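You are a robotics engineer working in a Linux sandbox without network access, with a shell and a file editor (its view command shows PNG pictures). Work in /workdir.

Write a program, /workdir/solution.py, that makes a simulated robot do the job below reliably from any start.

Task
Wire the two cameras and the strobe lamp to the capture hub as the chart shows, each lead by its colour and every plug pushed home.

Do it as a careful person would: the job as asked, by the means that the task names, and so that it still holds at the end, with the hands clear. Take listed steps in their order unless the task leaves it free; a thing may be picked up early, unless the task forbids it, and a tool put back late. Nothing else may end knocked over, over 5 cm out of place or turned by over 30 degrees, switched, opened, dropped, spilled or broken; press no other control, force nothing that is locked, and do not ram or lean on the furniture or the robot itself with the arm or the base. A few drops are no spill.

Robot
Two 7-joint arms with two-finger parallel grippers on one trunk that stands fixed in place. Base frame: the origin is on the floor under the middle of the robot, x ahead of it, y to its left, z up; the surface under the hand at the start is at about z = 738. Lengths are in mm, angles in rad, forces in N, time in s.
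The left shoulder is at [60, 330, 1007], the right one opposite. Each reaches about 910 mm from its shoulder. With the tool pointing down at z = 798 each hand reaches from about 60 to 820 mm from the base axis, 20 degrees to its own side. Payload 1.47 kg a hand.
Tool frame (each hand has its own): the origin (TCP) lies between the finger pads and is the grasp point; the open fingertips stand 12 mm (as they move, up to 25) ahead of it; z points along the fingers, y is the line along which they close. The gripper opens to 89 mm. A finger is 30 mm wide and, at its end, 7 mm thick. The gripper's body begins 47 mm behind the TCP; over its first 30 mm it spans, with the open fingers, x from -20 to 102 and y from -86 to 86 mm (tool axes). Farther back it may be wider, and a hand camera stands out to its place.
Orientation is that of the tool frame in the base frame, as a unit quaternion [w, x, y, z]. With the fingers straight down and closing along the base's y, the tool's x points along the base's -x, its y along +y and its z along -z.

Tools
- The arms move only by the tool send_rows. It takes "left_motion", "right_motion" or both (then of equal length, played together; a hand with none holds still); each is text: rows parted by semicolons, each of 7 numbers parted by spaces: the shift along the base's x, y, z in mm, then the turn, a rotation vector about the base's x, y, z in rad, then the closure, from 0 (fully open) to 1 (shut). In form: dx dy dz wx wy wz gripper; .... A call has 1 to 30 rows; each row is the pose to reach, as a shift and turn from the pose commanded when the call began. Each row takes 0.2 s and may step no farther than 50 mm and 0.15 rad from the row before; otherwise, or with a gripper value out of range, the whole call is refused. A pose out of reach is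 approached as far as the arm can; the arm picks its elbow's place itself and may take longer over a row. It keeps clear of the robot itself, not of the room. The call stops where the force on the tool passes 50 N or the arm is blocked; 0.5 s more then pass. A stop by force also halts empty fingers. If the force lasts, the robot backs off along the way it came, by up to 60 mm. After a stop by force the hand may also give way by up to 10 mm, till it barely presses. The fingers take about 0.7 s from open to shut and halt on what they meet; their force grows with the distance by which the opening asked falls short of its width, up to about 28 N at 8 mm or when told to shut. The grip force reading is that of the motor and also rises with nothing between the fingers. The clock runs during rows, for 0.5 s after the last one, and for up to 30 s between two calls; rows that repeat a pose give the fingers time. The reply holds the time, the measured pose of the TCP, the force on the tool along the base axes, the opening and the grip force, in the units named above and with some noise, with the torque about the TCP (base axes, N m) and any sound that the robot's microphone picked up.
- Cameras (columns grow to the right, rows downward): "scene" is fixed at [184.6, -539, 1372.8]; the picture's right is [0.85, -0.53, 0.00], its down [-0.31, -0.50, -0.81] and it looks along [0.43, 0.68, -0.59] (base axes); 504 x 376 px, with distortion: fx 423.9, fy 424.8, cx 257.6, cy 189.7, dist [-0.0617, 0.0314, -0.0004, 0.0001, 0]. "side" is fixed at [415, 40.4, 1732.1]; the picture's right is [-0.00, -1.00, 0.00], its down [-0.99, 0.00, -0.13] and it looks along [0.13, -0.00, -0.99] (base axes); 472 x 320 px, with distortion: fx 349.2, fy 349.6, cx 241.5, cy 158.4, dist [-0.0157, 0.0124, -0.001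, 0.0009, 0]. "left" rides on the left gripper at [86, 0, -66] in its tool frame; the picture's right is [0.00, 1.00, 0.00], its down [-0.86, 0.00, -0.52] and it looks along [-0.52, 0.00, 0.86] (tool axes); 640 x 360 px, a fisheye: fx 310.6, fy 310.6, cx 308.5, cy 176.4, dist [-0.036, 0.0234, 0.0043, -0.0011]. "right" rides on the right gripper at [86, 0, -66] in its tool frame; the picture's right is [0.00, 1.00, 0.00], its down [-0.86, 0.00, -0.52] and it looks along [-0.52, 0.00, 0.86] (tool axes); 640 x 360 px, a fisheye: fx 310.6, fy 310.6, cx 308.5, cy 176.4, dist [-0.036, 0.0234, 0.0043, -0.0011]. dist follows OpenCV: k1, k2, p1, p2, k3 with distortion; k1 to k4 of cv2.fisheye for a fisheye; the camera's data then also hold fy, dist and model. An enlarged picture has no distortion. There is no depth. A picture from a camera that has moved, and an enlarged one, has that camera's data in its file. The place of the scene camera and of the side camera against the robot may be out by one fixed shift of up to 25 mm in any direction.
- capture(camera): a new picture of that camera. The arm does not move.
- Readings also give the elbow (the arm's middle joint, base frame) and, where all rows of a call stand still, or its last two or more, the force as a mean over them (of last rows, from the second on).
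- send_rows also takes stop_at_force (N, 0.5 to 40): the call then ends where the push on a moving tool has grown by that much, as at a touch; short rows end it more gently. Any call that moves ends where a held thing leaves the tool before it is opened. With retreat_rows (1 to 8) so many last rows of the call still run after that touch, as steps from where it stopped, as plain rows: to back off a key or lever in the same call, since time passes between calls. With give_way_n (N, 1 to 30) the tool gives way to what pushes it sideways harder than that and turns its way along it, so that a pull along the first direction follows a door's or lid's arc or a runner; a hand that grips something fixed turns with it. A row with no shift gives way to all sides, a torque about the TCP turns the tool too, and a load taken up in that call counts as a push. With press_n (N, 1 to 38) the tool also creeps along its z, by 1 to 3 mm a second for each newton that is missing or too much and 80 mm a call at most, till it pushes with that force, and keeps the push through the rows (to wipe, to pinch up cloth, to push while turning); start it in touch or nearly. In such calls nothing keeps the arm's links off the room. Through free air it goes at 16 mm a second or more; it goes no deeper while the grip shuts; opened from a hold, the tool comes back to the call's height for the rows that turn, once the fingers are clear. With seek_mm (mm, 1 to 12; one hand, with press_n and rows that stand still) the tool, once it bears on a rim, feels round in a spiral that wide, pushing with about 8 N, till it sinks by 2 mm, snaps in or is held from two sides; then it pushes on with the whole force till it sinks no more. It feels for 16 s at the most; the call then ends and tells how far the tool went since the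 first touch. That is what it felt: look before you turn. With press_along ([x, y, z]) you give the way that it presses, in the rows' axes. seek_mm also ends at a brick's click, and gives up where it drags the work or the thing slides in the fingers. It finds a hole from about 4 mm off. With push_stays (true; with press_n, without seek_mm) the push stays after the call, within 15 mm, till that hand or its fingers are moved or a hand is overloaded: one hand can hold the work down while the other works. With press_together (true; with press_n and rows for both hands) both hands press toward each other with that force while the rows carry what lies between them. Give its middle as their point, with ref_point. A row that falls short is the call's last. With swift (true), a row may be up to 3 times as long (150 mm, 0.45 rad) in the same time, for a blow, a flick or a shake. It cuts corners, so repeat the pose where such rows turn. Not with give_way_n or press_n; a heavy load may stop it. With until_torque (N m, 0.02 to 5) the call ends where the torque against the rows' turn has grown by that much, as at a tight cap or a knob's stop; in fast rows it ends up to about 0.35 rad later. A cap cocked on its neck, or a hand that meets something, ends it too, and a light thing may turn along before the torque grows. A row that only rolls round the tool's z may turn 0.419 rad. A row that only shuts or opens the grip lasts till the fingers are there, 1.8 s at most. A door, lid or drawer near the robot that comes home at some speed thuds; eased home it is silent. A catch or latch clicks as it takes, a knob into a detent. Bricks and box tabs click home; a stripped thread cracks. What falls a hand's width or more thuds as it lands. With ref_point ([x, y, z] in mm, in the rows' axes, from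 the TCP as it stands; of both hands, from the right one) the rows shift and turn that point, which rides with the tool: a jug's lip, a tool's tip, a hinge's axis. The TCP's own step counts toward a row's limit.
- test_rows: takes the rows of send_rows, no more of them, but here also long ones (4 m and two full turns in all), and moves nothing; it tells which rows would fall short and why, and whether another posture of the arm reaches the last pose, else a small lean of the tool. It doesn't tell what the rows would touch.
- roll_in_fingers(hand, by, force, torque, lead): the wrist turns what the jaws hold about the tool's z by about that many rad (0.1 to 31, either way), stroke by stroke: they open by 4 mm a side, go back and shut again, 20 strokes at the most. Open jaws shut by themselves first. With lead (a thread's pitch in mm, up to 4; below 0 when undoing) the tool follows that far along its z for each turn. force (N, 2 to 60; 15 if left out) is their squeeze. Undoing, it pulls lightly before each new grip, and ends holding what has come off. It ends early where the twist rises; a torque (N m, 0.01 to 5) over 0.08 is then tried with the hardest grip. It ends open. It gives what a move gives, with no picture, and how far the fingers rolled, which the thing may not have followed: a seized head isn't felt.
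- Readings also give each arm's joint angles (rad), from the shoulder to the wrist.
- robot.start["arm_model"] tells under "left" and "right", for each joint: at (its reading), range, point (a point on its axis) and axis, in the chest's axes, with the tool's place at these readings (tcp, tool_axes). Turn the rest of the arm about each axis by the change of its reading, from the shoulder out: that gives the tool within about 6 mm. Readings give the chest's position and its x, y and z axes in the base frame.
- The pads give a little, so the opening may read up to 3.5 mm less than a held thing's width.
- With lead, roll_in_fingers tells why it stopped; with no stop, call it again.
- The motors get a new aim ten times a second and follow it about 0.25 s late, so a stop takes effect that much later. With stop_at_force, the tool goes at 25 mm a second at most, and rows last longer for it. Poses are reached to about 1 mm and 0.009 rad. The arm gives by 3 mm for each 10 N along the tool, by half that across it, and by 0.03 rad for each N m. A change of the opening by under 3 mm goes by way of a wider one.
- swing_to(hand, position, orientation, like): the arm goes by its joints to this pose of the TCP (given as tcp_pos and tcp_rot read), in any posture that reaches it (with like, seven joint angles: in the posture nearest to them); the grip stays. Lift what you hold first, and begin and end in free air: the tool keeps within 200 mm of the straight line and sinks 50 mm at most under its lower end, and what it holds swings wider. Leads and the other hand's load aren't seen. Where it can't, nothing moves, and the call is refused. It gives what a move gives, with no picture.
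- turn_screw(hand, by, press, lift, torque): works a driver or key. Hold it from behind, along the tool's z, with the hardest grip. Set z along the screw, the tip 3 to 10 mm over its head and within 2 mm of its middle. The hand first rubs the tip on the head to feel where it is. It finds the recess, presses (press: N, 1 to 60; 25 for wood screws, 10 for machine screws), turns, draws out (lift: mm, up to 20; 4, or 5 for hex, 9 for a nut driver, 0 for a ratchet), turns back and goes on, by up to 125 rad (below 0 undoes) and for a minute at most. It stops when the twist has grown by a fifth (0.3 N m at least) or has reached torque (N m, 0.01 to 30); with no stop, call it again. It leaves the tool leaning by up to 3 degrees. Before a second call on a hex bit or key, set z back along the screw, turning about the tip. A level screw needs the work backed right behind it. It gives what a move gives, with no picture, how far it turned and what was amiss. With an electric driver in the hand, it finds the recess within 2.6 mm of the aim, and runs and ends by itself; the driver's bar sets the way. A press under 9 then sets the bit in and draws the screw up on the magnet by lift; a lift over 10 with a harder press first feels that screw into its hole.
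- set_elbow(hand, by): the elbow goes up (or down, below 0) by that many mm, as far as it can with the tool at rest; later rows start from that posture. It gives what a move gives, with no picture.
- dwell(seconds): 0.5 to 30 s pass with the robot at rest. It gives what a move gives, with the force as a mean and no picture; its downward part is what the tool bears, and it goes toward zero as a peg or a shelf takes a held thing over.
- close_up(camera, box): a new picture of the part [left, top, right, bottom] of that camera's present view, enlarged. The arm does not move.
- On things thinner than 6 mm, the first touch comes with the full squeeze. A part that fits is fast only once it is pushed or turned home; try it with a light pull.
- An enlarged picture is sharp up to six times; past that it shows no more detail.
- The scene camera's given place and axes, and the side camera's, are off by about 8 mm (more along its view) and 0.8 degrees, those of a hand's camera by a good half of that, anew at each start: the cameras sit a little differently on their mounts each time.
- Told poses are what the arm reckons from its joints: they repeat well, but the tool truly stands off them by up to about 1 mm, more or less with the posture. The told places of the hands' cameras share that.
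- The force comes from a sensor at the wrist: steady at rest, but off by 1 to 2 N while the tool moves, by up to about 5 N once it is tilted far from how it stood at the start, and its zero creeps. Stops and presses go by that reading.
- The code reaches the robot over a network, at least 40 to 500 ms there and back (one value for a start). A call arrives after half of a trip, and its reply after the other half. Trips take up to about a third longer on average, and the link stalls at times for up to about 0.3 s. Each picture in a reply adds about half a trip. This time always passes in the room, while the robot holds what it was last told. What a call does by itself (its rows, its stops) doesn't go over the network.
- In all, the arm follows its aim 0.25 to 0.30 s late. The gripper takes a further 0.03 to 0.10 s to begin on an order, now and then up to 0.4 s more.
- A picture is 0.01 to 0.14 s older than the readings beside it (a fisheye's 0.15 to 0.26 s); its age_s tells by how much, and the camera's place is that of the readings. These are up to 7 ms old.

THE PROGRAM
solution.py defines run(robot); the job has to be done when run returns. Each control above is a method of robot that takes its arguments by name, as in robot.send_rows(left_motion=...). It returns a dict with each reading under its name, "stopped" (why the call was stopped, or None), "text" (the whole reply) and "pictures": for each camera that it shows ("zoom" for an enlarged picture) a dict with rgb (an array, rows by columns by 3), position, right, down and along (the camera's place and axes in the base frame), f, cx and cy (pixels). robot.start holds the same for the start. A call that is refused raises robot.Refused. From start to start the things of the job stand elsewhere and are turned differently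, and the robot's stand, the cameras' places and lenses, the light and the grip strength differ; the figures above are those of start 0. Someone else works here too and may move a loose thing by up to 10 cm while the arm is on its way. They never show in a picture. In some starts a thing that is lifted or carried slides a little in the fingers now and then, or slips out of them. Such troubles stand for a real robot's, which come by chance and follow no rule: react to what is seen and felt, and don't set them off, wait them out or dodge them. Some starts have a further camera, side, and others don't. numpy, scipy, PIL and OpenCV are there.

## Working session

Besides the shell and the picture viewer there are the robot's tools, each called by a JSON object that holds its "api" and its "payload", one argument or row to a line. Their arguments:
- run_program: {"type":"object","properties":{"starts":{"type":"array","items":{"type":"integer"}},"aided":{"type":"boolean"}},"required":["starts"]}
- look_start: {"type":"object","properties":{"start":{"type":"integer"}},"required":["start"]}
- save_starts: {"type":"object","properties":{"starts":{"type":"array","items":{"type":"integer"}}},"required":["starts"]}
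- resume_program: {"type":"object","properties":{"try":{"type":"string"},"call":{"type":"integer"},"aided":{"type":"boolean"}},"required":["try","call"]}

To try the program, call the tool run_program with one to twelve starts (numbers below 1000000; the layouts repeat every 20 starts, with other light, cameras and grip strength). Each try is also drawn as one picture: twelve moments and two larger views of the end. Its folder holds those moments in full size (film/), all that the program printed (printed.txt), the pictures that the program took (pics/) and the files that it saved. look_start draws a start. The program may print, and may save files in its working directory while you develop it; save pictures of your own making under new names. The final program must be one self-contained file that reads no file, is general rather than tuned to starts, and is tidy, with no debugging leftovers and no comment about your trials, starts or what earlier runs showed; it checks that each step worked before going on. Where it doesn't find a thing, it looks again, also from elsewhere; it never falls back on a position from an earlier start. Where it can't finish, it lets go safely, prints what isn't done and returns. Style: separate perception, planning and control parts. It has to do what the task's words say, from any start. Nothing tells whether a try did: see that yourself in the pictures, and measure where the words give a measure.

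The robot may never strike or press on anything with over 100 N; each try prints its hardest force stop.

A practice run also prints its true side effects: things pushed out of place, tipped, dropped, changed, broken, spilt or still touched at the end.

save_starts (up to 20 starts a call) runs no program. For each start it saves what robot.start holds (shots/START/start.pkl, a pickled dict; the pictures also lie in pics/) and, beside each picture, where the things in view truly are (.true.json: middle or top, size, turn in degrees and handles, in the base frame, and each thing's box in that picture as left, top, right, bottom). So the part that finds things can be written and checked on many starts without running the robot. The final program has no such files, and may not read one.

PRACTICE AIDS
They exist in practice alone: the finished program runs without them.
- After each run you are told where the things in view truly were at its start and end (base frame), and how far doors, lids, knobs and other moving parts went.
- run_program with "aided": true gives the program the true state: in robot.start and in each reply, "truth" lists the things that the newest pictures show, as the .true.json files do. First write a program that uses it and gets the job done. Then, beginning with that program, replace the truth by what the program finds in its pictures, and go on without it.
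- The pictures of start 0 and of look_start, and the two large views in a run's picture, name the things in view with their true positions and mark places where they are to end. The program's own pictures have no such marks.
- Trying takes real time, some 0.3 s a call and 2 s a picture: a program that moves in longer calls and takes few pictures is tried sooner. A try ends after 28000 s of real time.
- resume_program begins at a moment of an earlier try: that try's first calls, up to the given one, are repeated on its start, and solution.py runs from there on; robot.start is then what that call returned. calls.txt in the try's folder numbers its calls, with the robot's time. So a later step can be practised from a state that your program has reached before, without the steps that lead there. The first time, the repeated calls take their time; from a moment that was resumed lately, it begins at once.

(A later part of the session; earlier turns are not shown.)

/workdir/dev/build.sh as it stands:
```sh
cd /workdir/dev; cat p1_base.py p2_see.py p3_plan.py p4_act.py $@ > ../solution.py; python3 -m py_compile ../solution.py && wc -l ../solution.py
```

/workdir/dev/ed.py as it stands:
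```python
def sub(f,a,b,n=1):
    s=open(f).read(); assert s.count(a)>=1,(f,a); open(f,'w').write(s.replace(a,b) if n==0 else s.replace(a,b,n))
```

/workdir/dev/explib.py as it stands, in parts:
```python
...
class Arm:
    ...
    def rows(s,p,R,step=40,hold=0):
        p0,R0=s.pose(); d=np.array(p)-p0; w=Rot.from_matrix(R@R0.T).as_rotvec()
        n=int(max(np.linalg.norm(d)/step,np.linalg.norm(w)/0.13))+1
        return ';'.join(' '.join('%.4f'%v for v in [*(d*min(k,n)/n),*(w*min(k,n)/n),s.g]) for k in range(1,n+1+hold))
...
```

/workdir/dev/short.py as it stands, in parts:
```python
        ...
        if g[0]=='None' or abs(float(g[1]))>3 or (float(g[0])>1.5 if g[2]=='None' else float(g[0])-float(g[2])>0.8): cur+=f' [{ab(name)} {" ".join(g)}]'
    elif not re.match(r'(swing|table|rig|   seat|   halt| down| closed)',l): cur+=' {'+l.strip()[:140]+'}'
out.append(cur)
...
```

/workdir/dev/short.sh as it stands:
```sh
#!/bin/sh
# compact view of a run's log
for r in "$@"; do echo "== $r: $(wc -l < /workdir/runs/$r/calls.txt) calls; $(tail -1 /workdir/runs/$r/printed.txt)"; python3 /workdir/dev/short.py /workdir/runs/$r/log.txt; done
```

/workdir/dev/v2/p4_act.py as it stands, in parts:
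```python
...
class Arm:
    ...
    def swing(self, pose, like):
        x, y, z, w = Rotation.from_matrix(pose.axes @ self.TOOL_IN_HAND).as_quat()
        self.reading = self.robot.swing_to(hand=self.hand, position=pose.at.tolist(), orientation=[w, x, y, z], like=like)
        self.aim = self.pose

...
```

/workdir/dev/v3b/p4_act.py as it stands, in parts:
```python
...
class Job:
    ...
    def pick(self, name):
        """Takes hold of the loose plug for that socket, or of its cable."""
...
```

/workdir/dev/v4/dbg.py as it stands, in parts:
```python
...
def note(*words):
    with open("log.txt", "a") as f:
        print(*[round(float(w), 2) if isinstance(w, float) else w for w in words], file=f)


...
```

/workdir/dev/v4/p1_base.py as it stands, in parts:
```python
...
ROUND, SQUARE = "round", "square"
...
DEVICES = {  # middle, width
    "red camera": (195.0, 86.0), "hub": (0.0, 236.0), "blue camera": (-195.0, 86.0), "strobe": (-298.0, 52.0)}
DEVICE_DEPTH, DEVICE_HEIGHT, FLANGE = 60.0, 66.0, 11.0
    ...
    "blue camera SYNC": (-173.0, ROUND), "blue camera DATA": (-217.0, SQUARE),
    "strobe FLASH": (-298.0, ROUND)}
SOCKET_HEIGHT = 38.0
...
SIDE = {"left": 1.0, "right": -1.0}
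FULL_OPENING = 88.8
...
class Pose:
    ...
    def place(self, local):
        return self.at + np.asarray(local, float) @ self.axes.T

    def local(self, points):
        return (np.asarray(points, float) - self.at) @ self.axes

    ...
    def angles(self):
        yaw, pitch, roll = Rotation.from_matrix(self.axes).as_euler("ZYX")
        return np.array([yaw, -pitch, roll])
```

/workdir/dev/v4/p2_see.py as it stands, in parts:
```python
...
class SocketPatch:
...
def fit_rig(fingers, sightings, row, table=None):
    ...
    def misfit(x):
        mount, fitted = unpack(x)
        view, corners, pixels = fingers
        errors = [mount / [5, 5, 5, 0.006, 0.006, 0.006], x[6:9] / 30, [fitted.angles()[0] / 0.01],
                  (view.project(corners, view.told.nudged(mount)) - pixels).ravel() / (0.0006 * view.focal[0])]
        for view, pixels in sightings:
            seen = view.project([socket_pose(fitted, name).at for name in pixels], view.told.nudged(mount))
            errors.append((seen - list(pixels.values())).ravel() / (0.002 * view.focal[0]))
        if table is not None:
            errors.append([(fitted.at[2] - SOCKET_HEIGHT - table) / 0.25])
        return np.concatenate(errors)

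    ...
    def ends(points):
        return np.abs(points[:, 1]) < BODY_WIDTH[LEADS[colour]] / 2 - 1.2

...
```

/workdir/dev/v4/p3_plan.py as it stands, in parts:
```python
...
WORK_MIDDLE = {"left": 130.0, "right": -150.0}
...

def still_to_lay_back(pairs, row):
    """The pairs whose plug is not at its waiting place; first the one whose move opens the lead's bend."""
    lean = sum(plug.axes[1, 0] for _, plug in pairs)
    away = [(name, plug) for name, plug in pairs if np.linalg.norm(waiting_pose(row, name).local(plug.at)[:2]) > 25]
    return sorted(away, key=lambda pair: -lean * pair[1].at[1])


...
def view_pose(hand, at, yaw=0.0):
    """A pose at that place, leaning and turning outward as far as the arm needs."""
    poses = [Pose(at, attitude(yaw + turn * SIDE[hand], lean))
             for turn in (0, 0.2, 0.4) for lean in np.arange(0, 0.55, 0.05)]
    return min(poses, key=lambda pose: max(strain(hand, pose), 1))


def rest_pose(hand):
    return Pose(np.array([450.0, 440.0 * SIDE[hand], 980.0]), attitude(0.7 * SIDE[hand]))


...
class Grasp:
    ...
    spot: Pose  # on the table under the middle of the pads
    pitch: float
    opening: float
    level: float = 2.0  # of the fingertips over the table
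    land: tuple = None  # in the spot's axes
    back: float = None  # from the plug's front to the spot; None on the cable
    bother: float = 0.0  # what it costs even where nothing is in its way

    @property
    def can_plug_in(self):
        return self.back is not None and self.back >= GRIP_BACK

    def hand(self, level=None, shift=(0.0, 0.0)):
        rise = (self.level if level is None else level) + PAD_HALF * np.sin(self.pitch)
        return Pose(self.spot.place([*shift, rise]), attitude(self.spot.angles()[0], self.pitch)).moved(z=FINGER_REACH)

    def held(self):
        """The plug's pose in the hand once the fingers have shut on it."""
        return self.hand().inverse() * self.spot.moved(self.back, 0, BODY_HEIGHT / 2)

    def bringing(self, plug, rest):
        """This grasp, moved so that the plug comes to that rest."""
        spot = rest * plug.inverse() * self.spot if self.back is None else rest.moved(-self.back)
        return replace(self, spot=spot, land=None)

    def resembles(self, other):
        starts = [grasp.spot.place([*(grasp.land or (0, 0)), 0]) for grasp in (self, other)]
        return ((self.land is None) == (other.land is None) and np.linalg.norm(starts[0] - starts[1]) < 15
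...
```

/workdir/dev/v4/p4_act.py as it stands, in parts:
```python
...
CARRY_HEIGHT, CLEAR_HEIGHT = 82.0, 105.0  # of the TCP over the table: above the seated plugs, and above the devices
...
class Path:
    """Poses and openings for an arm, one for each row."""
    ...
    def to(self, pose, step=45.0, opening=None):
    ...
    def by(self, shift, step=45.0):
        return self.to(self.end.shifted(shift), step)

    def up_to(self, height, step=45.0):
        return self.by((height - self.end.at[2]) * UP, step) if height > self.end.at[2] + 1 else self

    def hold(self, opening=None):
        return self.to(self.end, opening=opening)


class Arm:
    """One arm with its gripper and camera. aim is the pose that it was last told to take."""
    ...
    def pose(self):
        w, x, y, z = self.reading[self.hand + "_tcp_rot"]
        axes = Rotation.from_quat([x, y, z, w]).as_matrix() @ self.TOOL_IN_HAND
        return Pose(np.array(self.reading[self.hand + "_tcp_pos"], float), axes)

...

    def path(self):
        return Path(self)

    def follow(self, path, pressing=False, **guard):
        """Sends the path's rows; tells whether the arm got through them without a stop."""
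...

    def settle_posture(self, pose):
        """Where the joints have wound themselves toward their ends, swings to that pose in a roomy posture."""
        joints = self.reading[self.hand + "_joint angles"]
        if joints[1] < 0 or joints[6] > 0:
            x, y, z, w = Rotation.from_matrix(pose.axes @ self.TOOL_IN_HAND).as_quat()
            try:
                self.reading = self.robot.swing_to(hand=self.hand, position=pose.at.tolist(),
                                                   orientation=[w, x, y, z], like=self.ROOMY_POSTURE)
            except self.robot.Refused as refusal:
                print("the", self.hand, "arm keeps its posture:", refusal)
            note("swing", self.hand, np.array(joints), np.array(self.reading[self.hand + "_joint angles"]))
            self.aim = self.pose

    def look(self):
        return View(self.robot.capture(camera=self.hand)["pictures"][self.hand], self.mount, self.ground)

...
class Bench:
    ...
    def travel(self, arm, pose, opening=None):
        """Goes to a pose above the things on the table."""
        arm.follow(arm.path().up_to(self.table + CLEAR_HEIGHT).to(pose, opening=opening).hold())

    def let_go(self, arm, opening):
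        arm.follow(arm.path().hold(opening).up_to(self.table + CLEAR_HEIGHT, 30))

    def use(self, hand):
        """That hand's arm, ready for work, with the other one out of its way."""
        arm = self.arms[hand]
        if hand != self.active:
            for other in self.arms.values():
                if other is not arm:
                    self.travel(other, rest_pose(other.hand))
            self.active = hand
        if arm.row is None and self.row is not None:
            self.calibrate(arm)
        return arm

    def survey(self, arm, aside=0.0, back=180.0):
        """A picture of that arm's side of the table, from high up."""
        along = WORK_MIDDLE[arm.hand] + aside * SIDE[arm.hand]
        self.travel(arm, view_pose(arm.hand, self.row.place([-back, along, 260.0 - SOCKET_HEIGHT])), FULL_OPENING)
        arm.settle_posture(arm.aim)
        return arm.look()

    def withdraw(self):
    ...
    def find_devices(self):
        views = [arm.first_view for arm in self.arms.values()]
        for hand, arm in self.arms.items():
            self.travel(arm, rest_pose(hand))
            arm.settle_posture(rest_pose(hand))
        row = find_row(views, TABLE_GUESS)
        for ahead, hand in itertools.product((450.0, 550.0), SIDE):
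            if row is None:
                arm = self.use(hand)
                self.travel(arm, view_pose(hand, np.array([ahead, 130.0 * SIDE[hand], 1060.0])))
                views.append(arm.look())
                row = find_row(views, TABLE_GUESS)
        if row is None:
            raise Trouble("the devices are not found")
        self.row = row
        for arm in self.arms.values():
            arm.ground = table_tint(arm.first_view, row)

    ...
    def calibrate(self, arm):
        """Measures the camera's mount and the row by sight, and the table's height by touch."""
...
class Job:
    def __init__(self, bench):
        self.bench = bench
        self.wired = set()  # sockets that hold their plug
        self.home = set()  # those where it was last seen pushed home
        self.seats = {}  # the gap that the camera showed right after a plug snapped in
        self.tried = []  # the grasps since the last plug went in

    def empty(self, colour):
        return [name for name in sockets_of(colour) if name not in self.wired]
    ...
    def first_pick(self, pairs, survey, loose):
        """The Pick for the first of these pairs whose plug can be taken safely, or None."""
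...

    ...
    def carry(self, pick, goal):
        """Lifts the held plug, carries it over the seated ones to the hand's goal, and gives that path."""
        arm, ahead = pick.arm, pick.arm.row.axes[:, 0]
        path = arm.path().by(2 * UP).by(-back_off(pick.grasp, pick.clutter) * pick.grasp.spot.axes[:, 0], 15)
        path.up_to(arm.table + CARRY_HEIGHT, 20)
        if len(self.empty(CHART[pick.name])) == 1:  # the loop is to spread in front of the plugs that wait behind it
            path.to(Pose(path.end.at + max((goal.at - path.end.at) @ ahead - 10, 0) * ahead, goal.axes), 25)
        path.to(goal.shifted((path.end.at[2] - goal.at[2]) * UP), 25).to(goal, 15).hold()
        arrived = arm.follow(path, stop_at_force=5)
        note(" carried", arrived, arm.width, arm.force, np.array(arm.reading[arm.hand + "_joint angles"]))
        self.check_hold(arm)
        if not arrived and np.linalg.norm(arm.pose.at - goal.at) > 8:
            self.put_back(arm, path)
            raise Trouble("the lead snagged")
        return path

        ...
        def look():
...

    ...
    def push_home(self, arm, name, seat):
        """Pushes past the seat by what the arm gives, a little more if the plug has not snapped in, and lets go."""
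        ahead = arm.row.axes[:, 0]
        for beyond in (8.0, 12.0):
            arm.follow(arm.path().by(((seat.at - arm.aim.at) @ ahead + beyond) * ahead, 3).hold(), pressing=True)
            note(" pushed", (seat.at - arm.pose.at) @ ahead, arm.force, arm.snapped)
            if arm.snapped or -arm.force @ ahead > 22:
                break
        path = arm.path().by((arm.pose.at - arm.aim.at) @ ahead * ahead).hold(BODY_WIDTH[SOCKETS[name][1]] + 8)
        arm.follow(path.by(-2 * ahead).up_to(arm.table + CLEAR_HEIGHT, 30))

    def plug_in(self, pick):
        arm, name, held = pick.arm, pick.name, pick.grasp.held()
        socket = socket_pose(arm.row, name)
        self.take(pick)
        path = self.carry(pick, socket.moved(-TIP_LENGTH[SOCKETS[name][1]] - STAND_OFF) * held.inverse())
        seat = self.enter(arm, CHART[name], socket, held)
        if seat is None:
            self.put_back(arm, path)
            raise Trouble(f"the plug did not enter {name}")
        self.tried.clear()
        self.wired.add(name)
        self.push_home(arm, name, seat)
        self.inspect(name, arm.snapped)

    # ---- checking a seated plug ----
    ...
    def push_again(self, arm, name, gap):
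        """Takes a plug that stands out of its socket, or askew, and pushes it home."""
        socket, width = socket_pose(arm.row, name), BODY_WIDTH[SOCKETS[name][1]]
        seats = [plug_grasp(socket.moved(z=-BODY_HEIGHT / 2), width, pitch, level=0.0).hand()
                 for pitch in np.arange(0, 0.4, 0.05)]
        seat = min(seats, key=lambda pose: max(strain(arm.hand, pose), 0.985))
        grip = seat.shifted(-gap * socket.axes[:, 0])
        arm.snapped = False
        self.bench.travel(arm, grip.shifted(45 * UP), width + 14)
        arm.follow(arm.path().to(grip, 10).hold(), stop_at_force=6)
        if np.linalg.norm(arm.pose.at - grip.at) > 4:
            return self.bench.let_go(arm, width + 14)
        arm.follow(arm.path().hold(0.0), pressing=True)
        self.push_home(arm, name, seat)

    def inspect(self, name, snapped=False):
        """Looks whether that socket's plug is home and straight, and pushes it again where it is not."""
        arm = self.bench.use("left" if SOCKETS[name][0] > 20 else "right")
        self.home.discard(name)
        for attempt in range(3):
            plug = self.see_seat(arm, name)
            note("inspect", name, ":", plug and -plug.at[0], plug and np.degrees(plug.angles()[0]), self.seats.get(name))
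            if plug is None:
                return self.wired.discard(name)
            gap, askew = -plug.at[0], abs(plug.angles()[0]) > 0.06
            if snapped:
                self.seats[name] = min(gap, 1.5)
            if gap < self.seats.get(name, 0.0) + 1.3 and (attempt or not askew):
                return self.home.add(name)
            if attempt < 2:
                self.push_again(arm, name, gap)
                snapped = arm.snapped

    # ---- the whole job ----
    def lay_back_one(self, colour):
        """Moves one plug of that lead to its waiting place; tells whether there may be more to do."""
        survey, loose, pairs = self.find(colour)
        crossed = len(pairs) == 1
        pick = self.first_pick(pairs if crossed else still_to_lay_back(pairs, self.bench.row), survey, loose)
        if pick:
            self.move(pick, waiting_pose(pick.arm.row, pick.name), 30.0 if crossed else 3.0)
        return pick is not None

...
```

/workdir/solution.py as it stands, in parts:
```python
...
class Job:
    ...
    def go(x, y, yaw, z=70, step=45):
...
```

```bash
cd /workdir/dev; python3 - <<'EOF'
from ed import sub
sub('p1_base.py','"strobe": (-298.0, 52.0)','"strobe": (-297.0, 52.0)')
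sub('p1_base.py','"strobe FLASH": (-298.0, ROUND)','"strobe FLASH": (-297.0, ROUND)')
sub('p2_see.py','[fitted.angles()[0] / 0.01]','[fitted.angles()[0] / 0.004]')
sub('p3_plan.py','''def still_to_lay_back(pairs, row):
    """The pairs whose plug is not at its waiting place; first the one whose move opens the lead's bend."""''',
'''def still_to_lay_back(pairs, row, last):
    """The pairs whose plug is not at its waiting place: by turns, and first the one whose move opens the bend."""''')
sub('p3_plan.py','key=lambda pair: -lean * pair[1].at[1])','key=lambda pair: (pair[0] == last, -lean * pair[1].at[1]))')
sub('p4_act.py','''    def path(self):
        return Path(self)
''','''    @property
    def joints(self):
        return self.reading[self.hand + "_joint angles"]

    @property
    def wound(self):
        """Whether the elbow has passed over the shoulder; the joints then run toward their ends."""
        return self.joints[1] < 0.1 or self.joints[6] > 0.5

    def path(self):
        return Path(self)
''')
sub('p4_act.py','''    def settle_posture(self, pose):
        """Where the joints have wound themselves toward their ends, swings to that pose in a roomy posture."""
        joints = self.reading[self.hand + "_joint angles"]
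        if joints[1] < 0 or joints[6] > 0:
''','''    def keep_elbow_down(self):
        if not self.wound and self.joints[1] < 0.55:
            note("elbow", self.hand, np.array(self.joints))
            self.reading = self.robot.set_elbow(hand=self.hand, by=-70)

    def unwind(self, pose):
        """Swings a wound arm to that pose, in a roomy posture."""
        if self.wound:
            note("swing", self.hand, np.array(self.joints))
''')
sub('p4_act.py','''            note("swing", self.hand, np.array(joints), np.array(self.reading[self.hand + "_joint angles"]))
''','')
sub('p4_act.py','''.to(pose, opening=opening).hold())

    def let_go''','''.to(pose, opening=opening).hold())
        arm.keep_elbow_down()

    def let_go''')
sub('p4_act.py','''        if arm.row is None and self.row is not None:
            self.calibrate(arm)
        return arm

    def survey(self, arm, aside=0.0, back=180.0):
        """A picture of that arm's side of the table, from high up."""
        along = WORK_MIDDLE[arm.hand] + aside * SIDE[arm.hand]
        self.travel(arm, view_pose(arm.hand, self.row.place([-back, along, 260.0 - SOCKET_HEIGHT])), FULL_OPENING)
        arm.settle_posture(arm.aim)
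        return arm.look()
''','''        if self.row is not None and arm.wound:
            self.rise(arm)
        if self.row is not None and arm.row is None:
            self.calibrate(arm)
        return arm

    def rise(self, arm, aside=0.0, back=180.0):
        """Goes high over that arm's side of the table, where there is room to swing."""
        along = WORK_MIDDLE[arm.hand] + aside * SIDE[arm.hand]
        self.travel(arm, view_pose(arm.hand, self.row.place([-back, along, 260.0 - SOCKET_HEIGHT])), FULL_OPENING)
        arm.unwind(arm.aim)

    def survey(self, arm, *place):
        self.rise(arm, *place)
        return arm.look()
''')
sub('p4_act.py','arm.settle_posture(rest_pose(hand))','arm.unwind(rest_pose(hand))')
sub('p4_act.py','''        self.tried = []  # the grasps since the last plug went in
''','''        self.tried = []  # the grasps since the last plug went in
        self.last = None  # the socket whose plug was last laid back
''')
sub('p4_act.py','''        pick = self.first_pick(pairs if crossed else still_to_lay_back(pairs, self.bench.row), survey, loose)
        if pick:
''','''        pick = self.first_pick(pairs if crossed else still_to_lay_back(pairs, self.bench.row, self.last), survey, loose)
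        if pick:
            self.last = pick.name
''')
sub('p4_act.py','''        """Pushes past the seat by what the arm gives, a little more if the plug has not snapped in, and lets go."""
''','''        """Pushes past the seat by what the arm gives, and lets go; tells whether the plug snapped in or bore hard."""
''')
sub('p4_act.py','''            if arm.snapped or -arm.force @ ahead > 22:
                break
''','''            firm = arm.snapped or -arm.force @ ahead > 22
            if firm:
                break
''')
sub('p4_act.py','''        arm.follow(path.by(-2 * ahead).up_to(arm.table + CLEAR_HEIGHT, 30))
''','''        arm.follow(path.by(-2 * ahead).up_to(arm.table + CLEAR_HEIGHT, 30))
        return firm
''')
sub('p4_act.py','''        self.push_home(arm, name, seat)
        self.inspect(name, arm.snapped)
''','''        self.inspect(name, self.push_home(arm, name, seat))
''')
sub('p4_act.py','''        """Takes a plug that stands out of its socket, or askew, and pushes it home."""''','''        """Takes a plug that stands out of its socket, or askew, and pushes it home; tells whether it was felt there."""''')
sub('p4_act.py','''            return self.bench.let_go(arm, width + 14)
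        arm.follow(arm.path().hold(0.0), pressing=True)
        self.push_home(arm, name, seat)
''','''            self.bench.let_go(arm, width + 14)
            return False
        arm.follow(arm.path().hold(0.0), pressing=True)
        return self.push_home(arm, name, seat)
''')
sub('p4_act.py','def inspect(self, name, snapped=False):','def inspect(self, name, felt_home=False):')
sub('p4_act.py','''            if snapped:
                self.seats''','''            if felt_home:
                self.seats''')
sub('p4_act.py','''                self.push_again(arm, name, gap)
                snapped = arm.snapped
''','''                felt_home = self.push_again(arm, name, gap)
''')
sub('p4_act.py','right after a plug snapped in','right after a plug was felt to go home')
sub('p4_act.py','np.array(arm.reading[arm.hand + "_joint angles"]))','np.array(arm.joints))')
sub('short.py','(swing|table','(elbow|swing|table')
EOF
cat > slip.py <<'EOF'


_follow, _carry, _S = Arm.follow, Job.carry, {"rng": None, "armed": False, "n": 0, "count": 0}


def _slippy_follow(self, path, pressing=False, **guard):
    if not _S["armed"]:
        return _follow(self, path, pressing, **guard)
    _S["armed"] = False
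    k = int(_S["rng"].integers(4, len(path.rows)))
    part = self.path()
    part.rows = path.rows[:k + 1]
    _follow(self, part, pressing, **guard)
    note("DROP", k, "of", len(path.rows), self.row.local(self.pose.at).round())
    _follow(self, self.path().hold(22.0).hold().hold(), True)
    _follow(self, self.path().hold(0.0), True)
    return False


def _slippy_carry(self, pick, goal):
    if _S["rng"] is None:
        _S["rng"] = np.random.default_rng(int(np.asarray(pick.arm.robot.start["pictures"]["left"]["rgb"]).sum()))
        _S["when"] = set(_S["rng"].choice(12, 3, replace=False).tolist())
    _S["armed"] = _S["count"] in _S["when"]
    _S["count"] += 1
    return _carry(self, pick, goal)


Arm.follow, Job.carry = _slippy_follow, _slippy_carry
EOF
sh build.sh dbg.py slip.py; python3 undef.py ../solution.py | grep -v "unused local"
```

```text
1447 ../solution.py
unused globals ['run']
long lines [230, 346, 453, 503, 816, 1096, 1353, 1414, 1416, 1418]
```

{"api": "run_program", "payload": {
  "starts": [200,201,202,204,206,207,209,214,219,205]
}}

```text
start 200: the program ran to its end; ended at 670 s after 320 calls; force stops 0; side effects: none; picture: runs/021_start200/film.png
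truly, at the start (base frame, mm): red lead middle [475.0, 135.0, 743.0]; red plug middle [568.0, 175.0, 747.0], turned -82.0 degrees; red plug middle [576.0, 124.0, 747.0], turned -82.0 degrees; green lead middle [432.0, 259.0, 743.0]; green plug middle [534.0, 279.0, 747.0], turned -94.0 degrees; green plug middle [530.0, 227.0, 747.0], turned -94.0 degrees; blue lead middle [457.0, 49.0, 747.0]; blue plug middle [549.0, 77.0, 748.0], turned 113.0 degrees; blue plug middle [528.0, -8.0, 747.0], turned 47.0 degrees; orange lead middle [474.0, -195.0, 743.0]; orange plug middle [559.0, -137.0, 747.0], turned -70.0 degrees; orange plug middle [576.0, -186.0, 747.0], turned -70.0 degrees; yellow lead middle [501.0, -51.0, 743.0]; yellow plug middle [600.0, -32.0, 747.0], turned -94.0 degrees; yellow plug middle [597.0, -84.0, 747.0], turned -95.0 degrees
truly, at the end (base frame, mm): red lead middle [564.0, 210.0, 760.0]; red plug middle [652.0, 297.0, 778.0], turned -90.0 degrees; red plug middle [652.0, 125.0, 778.0], turned -91.0 degrees; green lead middle [556.0, 211.0, 762.0]; green plug middle [654.0, 253.0, 778.0], turned -90.0 degrees; green plug middle [654.0, 168.0, 778.0], turned -90.0 degrees; blue lead middle [581.0, -42.0, 770.0]; blue plug middle [652.0, -92.0, 778.0], turned 89.0 degrees; blue plug middle [652.0, 36.0, 778.0], turned 91.0 degrees; orange lead middle [571.0, -28.0, 768.0]; orange plug middle [654.0, 80.0, 778.0], turned -90.0 degrees; orange plug middle [654.0, -136.0, 778.0], turned -90.0 degrees; yellow lead middle [572.0, -113.0, 759.0]; yellow plug middle [652.0, -8.0, 778.0], turned -89.0 degrees; yellow plug middle [652.0, -217.0, 778.0], turned -90.0 degrees; marker block middle [564.0, 455.0, 752.0], turned -96.0 degrees
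the plug slipped out of the fingers
the plug slipped out of the fingers
the lead snagged
all ten plugs are home

start 201: the program ran to its end; ended at 654 s after 367 calls; force stops 0; side effects: none; picture: runs/021_start201/film.png
truly, at the start (base frame, mm): red lead middle [347.0, 143.0, 743.0]; red plug middle [447.0, 157.0, 747.0], turned -97.0 degrees; red plug middle [441.0, 106.0, 747.0], turned -97.0 degrees; green lead middle [387.0, 276.0, 743.0]; green plug middle [486.0, 304.0, 747.0], turned -88.0 degrees; green plug middle [488.0, 252.0, 747.0], turned -88.0 degrees; blue lead middle [409.0, 71.0, 743.0]; blue plug middle [510.0, 87.0, 747.0], turned -99.0 degrees; blue plug middle [503.0, 36.0, 747.0], turned -99.0 degrees; orange lead middle [354.0, -206.0, 743.0]; orange plug middle [449.0, -166.0, 747.0], turned -82.0 degrees; orange plug middle [456.0, -218.0, 747.0], turned -82.0 degrees; yellow lead middle [380.0, -56.0, 743.0]; yellow plug middle [480.0, -37.0, 747.0], turned -94.0 degrees; yellow plug middle [476.0, -89.0, 747.0], turned -94.0 degrees; marker block middle [464.0, 455.0, 752.0], turned -96.0 degrees
truly, at the end (base frame, mm): red lead middle [464.0, 210.0, 760.0]; red plug middle [552.0, 297.0, 778.0], turned -90.0 degrees; red plug middle [552.0, 124.0, 778.0], turned -91.0 degrees; green lead middle [456.0, 211.0, 763.0]; green plug middle [554.0, 253.0, 778.0], turned -90.0 degrees; green plug middle [554.0, 168.0, 778.0], turned -90.0 degrees; blue lead middle [459.0, -31.0, 760.0]; blue plug middle [552.0, 36.0, 778.0], turned -90.0 degrees; blue plug middle [552.0, -93.0, 778.0], turned -90.0 degrees; orange lead middle [429.0, 32.0, 755.0]; orange plug middle [554.0, 80.0, 779.0], turned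 -90.0 degrees; orange plug middle [443.0, -109.0, 753.0], turned -162.0 degrees; yellow lead middle [472.0, -111.0, 759.0]; yellow plug middle [552.0, -8.0, 778.0], turned -89.0 degrees; yellow plug middle [552.0, -217.0, 778.0], turned -90.0 degrees; marker block middle [464.0, 455.0, 752.0], turned -96.0 degrees
the plug slipped out of the fingers
the plug slipped out of the fingers
the orange lead cannot be taken safely as it lies
the orange lead cannot be taken safely as it lies
the orange lead cannot be taken safely as it lies
the orange lead cannot be taken safely as it lies
not done: blue camera DATA

start 202: the program ran to its end; ended at 564 s after 301 calls; force stops 0; side effects: none; picture: runs/021_start202/film.png
truly, at the start (base frame, mm): red lead middle [338.0, 83.0, 743.0]; red plug middle [422.0, 113.0, 747.0], turned -89.0 degrees; red plug middle [447.0, 79.0, 747.0], turned -82.0 degrees; green lead middle [363.0, 185.0, 743.0]; green plug middle [449.0, 236.0, 747.0], turned -74.0 degrees; green plug middle [468.0, 189.0, 747.0], turned -76.0 degrees; blue lead middle [361.0, 11.0, 743.0]; blue plug middle [458.0, 43.0, 747.0], turned -86.0 degrees; blue plug middle [459.0, -8.0, 747.0], turned -87.0 degrees; orange lead middle [400.0, -276.0, 743.0]; orange plug middle [471.0, -201.0, 747.0], turned -58.0 degrees; orange plug middle [499.0, -245.0, 747.0], turned -58.0 degrees; yellow lead middle [388.0, -78.0, 743.0]; yellow plug middle [488.0, -66.0, 747.0], turned -98.0 degrees; yellow plug middle [481.0, -117.0, 747.0], turned -98.0 degrees; marker block middle [464.0, 405.0, 752.0], turned -96.0 degrees
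truly, at the end (base frame, mm): red lead middle [463.0, 161.0, 761.0]; red plug middle [552.0, 247.0, 778.0], turned -90.0 degrees; red plug middle [552.0, 74.0, 778.0], turned -90.0 degrees; green lead middle [456.0, 160.0, 764.0]; green plug middle [554.0, 203.0, 778.0], turned -90.0 degrees; green plug middle [554.0, 118.0, 778.0], turned -90.0 degrees; blue lead middle [459.0, -79.0, 761.0]; blue plug middle [552.0, -14.0, 778.0], turned -90.0 degrees; blue plug middle [552.0, -143.0, 778.0], turned -90.0 degrees; orange lead middle [471.0, -78.0, 769.0]; orange plug middle [554.0, 30.0, 778.0], turned -89.0 degrees; orange plug middle [554.0, -187.0, 778.0], turned -90.0 degrees; yellow lead middle [470.0, -162.0, 763.0]; yellow plug middle [552.0, -58.0, 778.0], turned -89.0 degrees; yellow plug middle [552.0, -267.0, 778.0], turned -90.0 degrees; marker block middle [464.0, 405.0, 752.0], turned -96.0 degrees
the plug slipped out of the fingers
the plug slipped out of the fingers
the plug slipped out of the fingers
all ten plugs are home

start 204: the program ran to its end; ended at 610 s after 329 calls; force stops 0; side effects: none; picture: runs/021_start204/film.png
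truly, at the start (base frame, mm): red lead middle [541.0, -14.0, 743.0]; red plug middle [641.0, 5.0, 747.0], turned -93.0 degrees; red plug middle [637.0, -47.0, 747.0], turned -94.0 degrees; green lead middle [498.0, 71.0, 743.0]; green plug middle [593.0, 111.0, 747.0], turned -77.0 degrees; green plug middle [600.0, 65.0, 747.0], turned -82.0 degrees; blue lead middle [546.0, -138.0, 743.0]; blue plug middle [637.0, -94.0, 747.0], turned -79.0 degrees; blue plug middle [647.0, -145.0, 747.0], turned -79.0 degrees; orange lead middle [502.0, -361.0, 743.0]; orange plug middle [599.0, -325.0, 747.0], turned -84.0 degrees; orange plug middle [604.0, -377.0, 747.0], turned -84.0 degrees; yellow lead middle [513.0, -257.0, 743.0]; yellow plug middle [599.0, -203.0, 747.0], turned -73.0 degrees; yellow plug middle [614.0, -252.0, 747.0], turned -73.0 degrees
truly, at the end (base frame, mm): red lead middle [613.0, 60.0, 761.0]; red plug middle [702.0, 147.0, 778.0], turned -90.0 degrees; red plug middle [702.0, -26.0, 778.0], turned -90.0 degrees; green lead middle [606.0, 60.0, 763.0]; green plug middle [704.0, 103.0, 778.0], turned -90.0 degrees; green plug middle [704.0, 18.0, 778.0], turned -90.0 degrees; blue lead middle [608.0, -179.0, 763.0]; blue plug middle [702.0, -114.0, 778.0], turned -90.0 degrees; blue plug middle [702.0, -243.0, 778.0], turned -90.0 degrees; orange lead middle [621.0, -178.0, 770.0]; orange plug middle [704.0, -70.0, 778.0], turned -90.0 degrees; orange plug middle [704.0, -287.0, 779.0], turned -90.0 degrees; yellow lead middle [620.0, -262.0, 765.0]; yellow plug middle [702.0, -158.0, 779.0], turned -89.0 degrees; yellow plug middle [702.0, -367.0, 778.0], turned -91.0 degrees; marker block middle [559.0, 405.0, 752.0], turned -6.0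 degrees
the plug slipped out of the fingers
the plug slipped out of the fingers
the plug slipped out of the fingers
all ten plugs are home

start 206: the program ran to its end; ended at 569 s after 318 calls; force stops 0; side effects: none; picture: runs/021_start206/film.png
truly, at the start (base frame, mm): red lead middle [473.0, 120.0, 743.0]; red plug middle [574.0, 122.0, 747.0], turned -104.0 degrees; red plug middle [562.0, 72.0, 747.0], turned -104.0 degrees; green lead middle [497.0, 209.0, 743.0]; green plug middle [583.0, 266.0, 747.0], turned -71.0 degrees; green plug middle [599.0, 217.0, 747.0], turned -71.0 degrees; blue lead middle [490.0, -46.0, 743.0]; blue plug middle [572.0, 16.0, 747.0], turned -66.0 degrees; blue plug middle [588.0, -32.0, 747.0], turned -68.0 degrees; orange lead middle [474.0, -206.0, 743.0]; orange plug middle [576.0, -191.0, 747.0], turned -97.0 degrees; orange plug middle [570.0, -243.0, 747.0], turned -97.0 degrees; yellow lead middle [470.0, -114.0, 744.0]; yellow plug middle [569.0, -99.0, 748.0], turned -94.0 degrees; yellow plug middle [566.0, -150.0, 747.0], turned -98.0 degrees; marker block middle [564.0, 405.0, 752.0], turned -96.0 degrees
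truly, at the end (base frame, mm): red lead middle [563.0, 161.0, 761.0]; red plug middle [652.0, 247.0, 778.0], turned -90.0 degrees; red plug middle [652.0, 75.0, 778.0], turned -91.0 degrees; green lead middle [557.0, 167.0, 764.0]; green plug middle [654.0, 203.0, 778.0], turned -90.0 degrees; green plug middle [654.0, 118.0, 778.0], turned -91.0 degrees; blue lead middle [558.0, -79.0, 762.0]; blue plug middle [652.0, -14.0, 778.0], turned -90.0 degrees; blue plug middle [652.0, -143.0, 778.0], turned -90.0 degrees; orange lead middle [571.0, -78.0, 769.0]; orange plug middle [654.0, 30.0, 778.0], turned -90.0 degrees; orange plug middle [654.0, -186.0, 778.0], turned -90.0 degrees; yellow lead middle [570.0, -161.0, 764.0]; yellow plug middle [652.0, -58.0, 778.0], turned -90.0 degrees; yellow plug middle [652.0, -267.0, 778.0], turned -90.0 degrees; marker block middle [509.0, 505.0, 752.0], turned -6.0 degrees
the plug slipped out of the fingers
the plug slipped out of the fingers
the plug slipped out of the fingers
all ten plugs are home

start 207: the program ran to its end; ended at 528 s after 293 calls; force stops 0; side effects: none; picture: runs/021_start207/film.png
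truly, at the start (base frame, mm): red lead middle [390.0, 23.0, 743.0]; red plug middle [490.0, 36.0, 747.0], turned -98.0 degrees; red plug middle [483.0, -15.0, 747.0], turned -98.0 degrees; green lead middle [369.0, 127.0, 743.0]; green plug middle [471.0, 142.0, 747.0], turned -97.0 degrees; green plug middle [466.0, 90.0, 747.0], turned -97.0 degrees; blue lead middle [351.0, -105.0, 743.0]; blue plug middle [447.0, -74.0, 747.0], turned -87.0 degrees; blue plug middle [450.0, -126.0, 747.0], turned -87.0 degrees; orange lead middle [391.0, -326.0, 743.0]; orange plug middle [490.0, -298.0, 747.0], turned -89.0 degrees; orange plug middle [491.0, -350.0, 747.0], turned -89.0 degrees; yellow lead middle [325.0, -214.0, 743.0]; yellow plug middle [422.0, -185.0, 747.0], turned -88.0 degrees; yellow plug middle [424.0, -236.0, 747.0], turned -88.0 degrees; marker block middle [464.0, 305.0, 752.0], turned -96.0 degrees
truly, at the end (base frame, mm): red lead middle [464.0, 60.0, 761.0]; red plug middle [552.0, 147.0, 778.0], turned -90.0 degrees; red plug middle [552.0, -25.0, 779.0], turned -91.0 degrees; green lead middle [456.0, 61.0, 762.0]; green plug middle [554.0, 103.0, 778.0], turned -90.0 degrees; green plug middle [554.0, 18.0, 778.0], turned -90.0 degrees; blue lead middle [466.0, -200.0, 763.0]; blue plug middle [552.0, -114.0, 778.0], turned -89.0 degrees; blue plug middle [552.0, -243.0, 779.0], turned -90.0 degrees; orange lead middle [471.0, -179.0, 770.0]; orange plug middle [554.0, -70.0, 778.0], turned -89.0 degrees; orange plug middle [554.0, -287.0, 778.0], turned -90.0 degrees; yellow lead middle [473.0, -252.0, 765.0]; yellow plug middle [552.0, -158.0, 778.0], turned -89.0 degrees; yellow plug middle [552.0, -367.0, 778.0], turned -90.0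 degrees; marker block middle [409.0, 405.0, 752.0], turned -6.0 degrees
the plug slipped out of the fingers
the plug slipped out of the fingers
the plug slipped out of the fingers
all ten plugs are home

start 209: the program ran to its end; ended at 643 s after 308 calls; force stops 0; side effects: none; picture: runs/021_start209/film.png
truly, at the start (base frame, mm): red lead middle [385.0, 131.0, 744.0]; red plug middle [484.0, 133.0, 747.0], turned -104.0 degrees; red plug middle [476.0, 81.0, 747.0], turned -104.0 degrees; green lead middle [368.0, 198.0, 744.0]; green plug middle [455.0, 255.0, 747.0], turned -70.0 degrees; green plug middle [470.0, 205.0, 747.0], turned -71.0 degrees; blue lead middle [366.0, -16.0, 743.0]; blue plug middle [457.0, 27.0, 747.0], turned -79.0 degrees; blue plug middle [467.0, -24.0, 747.0], turned -79.0 degrees; orange lead middle [363.0, -241.0, 743.0]; orange plug middle [453.0, -191.0, 747.0], turned -75.0 degrees; orange plug middle [466.0, -241.0, 747.0], turned -75.0 degrees; yellow lead middle [339.0, -96.0, 743.0]; yellow plug middle [437.0, -68.0, 747.0], turned -89.0 degrees; yellow plug middle [438.0, -120.0, 747.0], turned -89.0 degrees; marker block middle [464.0, 405.0, 752.0], turned -96.0 degrees
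truly, at the end (base frame, mm): red lead middle [464.0, 161.0, 760.0]; red plug middle [552.0, 247.0, 778.0], turned -90.0 degrees; red plug middle [552.0, 75.0, 778.0], turned -91.0 degrees; green lead middle [456.0, 160.0, 763.0]; green plug middle [554.0, 203.0, 778.0], turned -90.0 degrees; green plug middle [554.0, 118.0, 778.0], turned -90.0 degrees; blue lead middle [458.0, -79.0, 763.0]; blue plug middle [552.0, -14.0, 778.0], turned -90.0 degrees; blue plug middle [552.0, -143.0, 778.0], turned -90.0 degrees; orange lead middle [471.0, -78.0, 770.0]; orange plug middle [554.0, 30.0, 778.0], turned -90.0 degrees; orange plug middle [554.0, -187.0, 779.0], turned -90.0 degrees; yellow lead middle [470.0, -161.0, 764.0]; yellow plug middle [552.0, -58.0, 778.0], turned -90.0 degrees; yellow plug middle [552.0, -267.0, 778.0], turned -90.0 degrees; marker block middle [464.0, 405.0, 752.0], turned -96.0 degrees
the plug slipped out of the fingers
the plug slipped out of the fingers
the plug slipped out of the fingers
all ten plugs are home

start 214: the program ran to its end; ended at 601 s after 348 calls; force stops 0; side effects: none; picture: runs/021_start214/film.png
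truly, at the start (base frame, mm): red lead middle [460.0, 150.0, 743.0]; red plug middle [562.0, 154.0, 747.0], turned -102.0 degrees; red plug middle [551.0, 104.0, 747.0], turned -102.0 degrees; green lead middle [420.0, 256.0, 743.0]; green plug middle [523.0, 265.0, 747.0], turned -100.0 degrees; green plug middle [514.0, 213.0, 747.0], turned -100.0 degrees; blue lead middle [412.0, 41.0, 743.0]; blue plug middle [513.0, 54.0, 747.0], turned -97.0 degrees; blue plug middle [506.0, 3.0, 747.0], turned -99.0 degrees; orange lead middle [422.0, -171.0, 743.0]; orange plug middle [524.0, -182.0, 747.0], turned -111.0 degrees; orange plug middle [506.0, -231.0, 747.0], turned -111.0 degrees; yellow lead middle [468.0, -39.0, 743.0]; yellow plug middle [569.0, -49.0, 747.0], turned -111.0 degrees; yellow plug middle [550.0, -97.0, 747.0], turned -111.0 degrees; marker block middle [514.0, 455.0, 752.0], turned -96.0 degrees
truly, at the end (base frame, mm): red lead middle [514.0, 210.0, 761.0]; red plug middle [602.0, 297.0, 778.0], turned -90.0 degrees; red plug middle [602.0, 124.0, 778.0], turned -91.0 degrees; green lead middle [506.0, 210.0, 762.0]; green plug middle [604.0, 253.0, 778.0], turned -90.0 degrees; green plug middle [604.0, 168.0, 778.0], turned -90.0 degrees; blue lead middle [509.0, -29.0, 762.0]; blue plug middle [602.0, 36.0, 778.0], turned -90.0 degrees; blue plug middle [602.0, -93.0, 779.0], turned -90.0 degrees; orange lead middle [521.0, -28.0, 770.0]; orange plug middle [604.0, 80.0, 778.0], turned -89.0 degrees; orange plug middle [604.0, -137.0, 778.0], turned -90.0 degrees; yellow lead middle [520.0, -112.0, 764.0]; yellow plug middle [602.0, -8.0, 778.0], turned -90.0 degrees; yellow plug middle [602.0, -217.0, 778.0], turned -90.0 degrees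; marker block middle [514.0, 455.0, 752.0], turned -96.0 degrees
the plug slipped out of the fingers
the plug slipped out of the fingers
the plug slipped out of the fingers
all ten plugs are home

start 219: the program ran to its end; ended at 626 s after 330 calls; force stops 0; side effects: none; picture: runs/021_start219/film.png
truly, at the start (base frame, mm): red lead middle [459.0, 23.0, 743.0]; red plug middle [559.0, 39.0, 747.0], turned -96.0 degrees; red plug middle [554.0, -13.0, 747.0], turned -96.0 degrees; green lead middle [463.0, 138.0, 743.0]; green plug middle [563.0, 163.0, 747.0], turned -91.0 degrees; green plug middle [562.0, 111.0, 747.0], turned -91.0 degrees; blue lead middle [452.0, -113.0, 743.0]; blue plug middle [539.0, -63.0, 747.0], turned -75.0 degrees; blue plug middle [553.0, -112.0, 747.0], turned -75.0 degrees; orange lead middle [413.0, -302.0, 743.0]; orange plug middle [514.0, -314.0, 747.0], turned -111.0 degrees; orange plug middle [497.0, -362.0, 747.0], turned -111.0 degrees; yellow lead middle [446.0, -247.0, 745.0]; yellow plug middle [544.0, -197.0, 747.0], turned -74.0 degrees; yellow plug middle [542.0, -263.0, 747.0], turned -81.0 degrees; marker block middle [514.0, 305.0, 752.0], turned -96.0 degrees
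truly, at the end (base frame, mm): red lead middle [513.0, 60.0, 762.0]; red plug middle [602.0, 147.0, 778.0], turned -90.0 degrees; red plug middle [602.0, -25.0, 778.0], turned -91.0 degrees; green lead middle [506.0, 62.0, 763.0]; green plug middle [604.0, 103.0, 779.0], turned -90.0 degrees; green plug middle [604.0, 18.0, 778.0], turned -90.0 degrees; blue lead middle [508.0, -179.0, 763.0]; blue plug middle [602.0, -114.0, 778.0], turned -90.0 degrees; blue plug middle [602.0, -243.0, 778.0], turned -91.0 degrees; orange lead middle [522.0, -178.0, 767.0]; orange plug middle [604.0, -70.0, 778.0], turned -89.0 degrees; orange plug middle [604.0, -287.0, 778.0], turned -90.0 degrees; yellow lead middle [520.0, -262.0, 764.0]; yellow plug middle [602.0, -158.0, 778.0], turned -89.0 degrees; yellow plug middle [602.0, -367.0, 778.0], turned -91.0 degrees; marker block middle [459.0, 405.0, 752.0], turned -6.0 degrees
the plug slipped out of the fingers
the plug slipped out of the fingers
the plug slipped out of the fingers
all ten plugs are home

start 205: the program ran to its end; ended at 683 s after 304 calls; force stops 0; side effects: none; picture: runs/021_start205/film.png
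truly, at the start (base frame, mm): red lead middle [500.0, 44.0, 744.0]; red plug middle [575.0, 111.0, 747.0], turned -62.0 degrees; red plug middle [600.0, 66.0, 747.0], turned -64.0 degrees; green lead middle [476.0, 183.0, 743.0]; green plug middle [567.0, 232.0, 747.0], turned -76.0 degrees; green plug middle [579.0, 181.0, 747.0], turned -76.0 degrees; blue lead middle [507.0, -9.0, 744.0]; blue plug middle [603.0, 22.0, 748.0], turned -89.0 degrees; blue plug middle [607.0, -33.0, 747.0], turned -88.0 degrees; orange lead middle [463.0, -216.0, 743.0]; orange plug middle [566.0, -223.0, 747.0], turned -109.0 degrees; orange plug middle [549.0, -272.0, 747.0], turned -109.0 degrees; yellow lead middle [500.0, -120.0, 743.0]; yellow plug middle [599.0, -98.0, 747.0], turned -92.0 degrees; yellow plug middle [597.0, -150.0, 747.0], turned -92.0 degrees; marker block middle [564.0, 405.0, 752.0], turned -96.0 degrees
truly, at the end (base frame, mm): red lead middle [582.0, 128.0, 770.0]; red plug middle [652.0, 247.0, 778.0], turned -90.0 degrees; red plug middle [652.0, 74.0, 777.0], turned -89.0 degrees; green lead middle [555.0, 160.0, 768.0]; green plug middle [654.0, 203.0, 778.0], turned -90.0 degrees; green plug middle [654.0, 118.0, 778.0], turned -90.0 degrees; blue lead middle [581.0, -39.0, 769.0]; blue plug middle [652.0, -14.0, 778.0], turned -90.0 degrees; blue plug middle [652.0, -142.0, 778.0], turned -92.0 degrees; orange lead middle [570.0, -79.0, 770.0]; orange plug middle [653.0, 30.0, 779.0], turned -88.0 degrees; orange plug middle [654.0, -186.0, 778.0], turned -90.0 degrees; yellow lead middle [570.0, -162.0, 763.0]; yellow plug middle [652.0, -58.0, 778.0], turned -88.0 degrees; yellow plug middle [652.0, -266.0, 778.0], turned -91.0 degrees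; marker block middle [509.0, 505.0, 752.0], turned -6.0 degrees
the plug slipped out of the fingers
the lead snagged
the plug slipped out of the fingers
all ten plugs are home
```

```bash
cd /workdir/dev; sh short.sh 021_start201 021_start200 021_start205 021_start207 | sed -E 's/^(.{0,0})//' | cut -c1-1500; python3 ortho.py 021_start201@-8:-2 021_start200@-1 021_start207@-1; grep -c elbow ../runs/021_*/log.txt | tr '\n' ' '; grep -c swing ../runs/021_*/log.txt | tr '\n' ' '; grep "out of reach" ../runs/021_*/log.txt | cut -c1-250
```

```text
== 021_start201: 367 calls; not done: blue camera DATA
o:hDAB r(-105,-245,8°) mv | o:bcDA r(-98,-296,9°) mv | y:hFL r(-72,-119,-4°) ok | y:sFL r(-67,-185,-33°) {DROP 11 of 19 [ -54. -198.   44.]} SNAG TROUBLE the plug slipped out of the fingers | y:+sFL r(-19,-193,-21°) P21sw c33 ok | b:bcSY r(-50,-47,-8°) ok | b:hSYB r(-48,-1,42°) ok | g:rcDA l(-67,225,2°) mv | g:hDAA l(-134,172,10°) mv | r:hSYA l(-110,23,-7°) ok | r:rcSY l(-52,112,16°) ok | g:hDAA l(-175,152,0°) ok | g:rcDA l(-155,232,73°) ok | o:hDAB r(-156,-226,10°) ok | o:+bcDA r(-165,-210,-86°) {DROP 8 of 22 [-138. -189.   44.]} SNAG TROUBLE the plug slipped out of the fingers | o:+bcDA r(-123,-203,-72°) z12.6 none | o:+bcDA r(-123,-204,-72°) z12.0 none | o:+bcDA r(-123,-203,-72°) z12.3 none | o:+bcDA r(-123,-203,-72°) z12.5 none
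== 021_start200: 320 calls; all ten plugs are home
o:hDAB r(-96,-212,20°) mv | o:bcDA r(-82,-261,23°) mv | y:hFL r(-52,-114,-4°) ok | y:sFL r(-49,-174,-23°) ok | b: {strands [52.2  0.4]} {CROSSED blue 1} {strands [52.2  0.4]}hSYB r(-128,-98,-43°) ok | b:bcSY r(-58,24,68°) P21 c13 ok | g:hDAA l(-123,146,-4°) mv | g:rcDA l(-120,197,-4°) mv | r:hSYA l(-76,46,8°) {DROP 4 of 12 [-97.  43.  26.]} SNAG TROUBLE the plug slipped out of the fingers | r:+hSYA l(-75,48,10°) P21sw c20 ok | r:rcSY l(-60,122,24°) ok | g:hDAA l(-164,142,-12°) ok | g:rcDA l(-150,236,71°) {DROP 16 of 20 [-50. 173.  44.]} SNAG TROUBLE the plug slipped out of the fingers | g:+rcDA l(-19,188,20°) C c94 mv | g:+rcDA l(-47,179,21°) P29sw c64 ok | o:hDAB r(-154,-218,10°) P21 c12 {DROP 13 of 20 [-87. -61.  43.]} SNAG TROUBLE the lead snagged | o:+hDAB r(-153,-220,5°) P21sw c20 ok | o:+bcDA r(-152,-211,-83°) P21sw c36 ok
== 021_start205: 304 calls; all ten plugs are home
o:bcDA r(-105,-307,-19°) mv | o:hDAB r(-93,-258,-21°) mv | o:bcDA r(-171,-316,-20°) mv | y:hFL r(-54,-129,-2°) ok | y:sFL r(-52,-186,-24°) ok | b:bcSY r(-44,-63,1°) P21 c13 {DROP 9 of 14 [ -49. -151.   44.]} SNAG TROUBLE the plug slipped out of the fingers | b:bcSY r(-25,-148,-10°) P25 c8 ok | b:hSYB r(-41,3,32°) P21 c10 ok | g:rcDA l(-87,205,14°) mv | g:hDAA l(-77,154,13°) mv | r:hSYA l(-56,46,53°) ok | r:rcSY l(-86,88,44°) {DROP 18 of 21 [-46. 217.  31.]} SNAG TROUBLE the lead snagged | r:rcSY l(-61,120,20°) ok | g:hDAA l(-175,153,0°) ok | g:rcDA l(-150,239,71°) ok | o:hDAB r(-165,-235,-1°) {DROP 14 of 20 [-75. -43.  44.]} SNAG TROUBLE the plug slipped out of the fingers | o:+hDAB r(-51,-58,0°) P29 c16 ok | o:bcDA r(-168,-208,-85°) P21 c3 ok [hSYB 0.26 -4.12 -0.97] NOSNAP NOSNAP
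== 021_start207: 293 calls; all ten plugs are home
o:+hDAB r(-64,-228,1°) mv | o:bcDA r(-128,-279,9°) mv | y:hFL r(-130,-114,2°) ok | y:sFL r(-103,-200,-49°) ok | b:bcSY r(-101,-56,2°) ok | b:hSYB r(-101,2,58°) {DROP 13 of 19 [-56. -16.  44.]} SNAG TROUBLE the plug slipped out of the fingers | b:hSYB r(-10,-122,5°) P21 c10 ok | g:hDAA l(-87,159,-6°) mv | g:rcDA l(-84,209,-15°) mv | r:hSYA l(-68,52,-8°) {DROP 6 of 11 [-67.  50.  44.]} SNAG TROUBLE the plug slipped out of the fingers | r:hSYA l(-57,58,4°) {DROP 8 of 11 [-46.  43.  31.]} SNAG TROUBLE the plug slipped out of the fingers | r:hSYA l(-30,49,9°) ok | r:rcSY l(-49,117,19°) ok | g:hDAA l(-164,137,-17°) ok | g:rcDA l(-145,236,70°) ok | o:hDAB r(-164,-234,8°) ok | o:+bcDA r(-170,-213,-89°) P21 c13 ok [hFL -0.1 0.46 -1.08] [hDAB 0.19 0.64 -0.96]
../runs/021_start200/log.txt:2 ../runs/021_start201/log.txt:5 ../runs/021_start202/log.txt:4 ../runs/021_start204/log.txt:1 ../runs/021_start205/log.txt:3 ../runs/021_start206/log.txt:3 ../runs/021_start207/log.txt:3 ../runs/021_start209/log.txt:4 ../runs/021_start214/log.txt:3 ../runs/021_start219/log.txt:3 ../runs/021_start200/log.txt:2 ../runs/021_start201/log.txt:2 ../runs/021_start202/log.txt:2 ../runs/021_start204/log.txt:2 ../runs/021_start205/log.txt:2 ../runs/021_start206/log.txt:2 ../runs/021_start207/log.txt:2 ../runs/021_start209/log.txt:2 ../runs/021_start214/log.txt:2 ../runs/021_start219/log.txt:2 
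```

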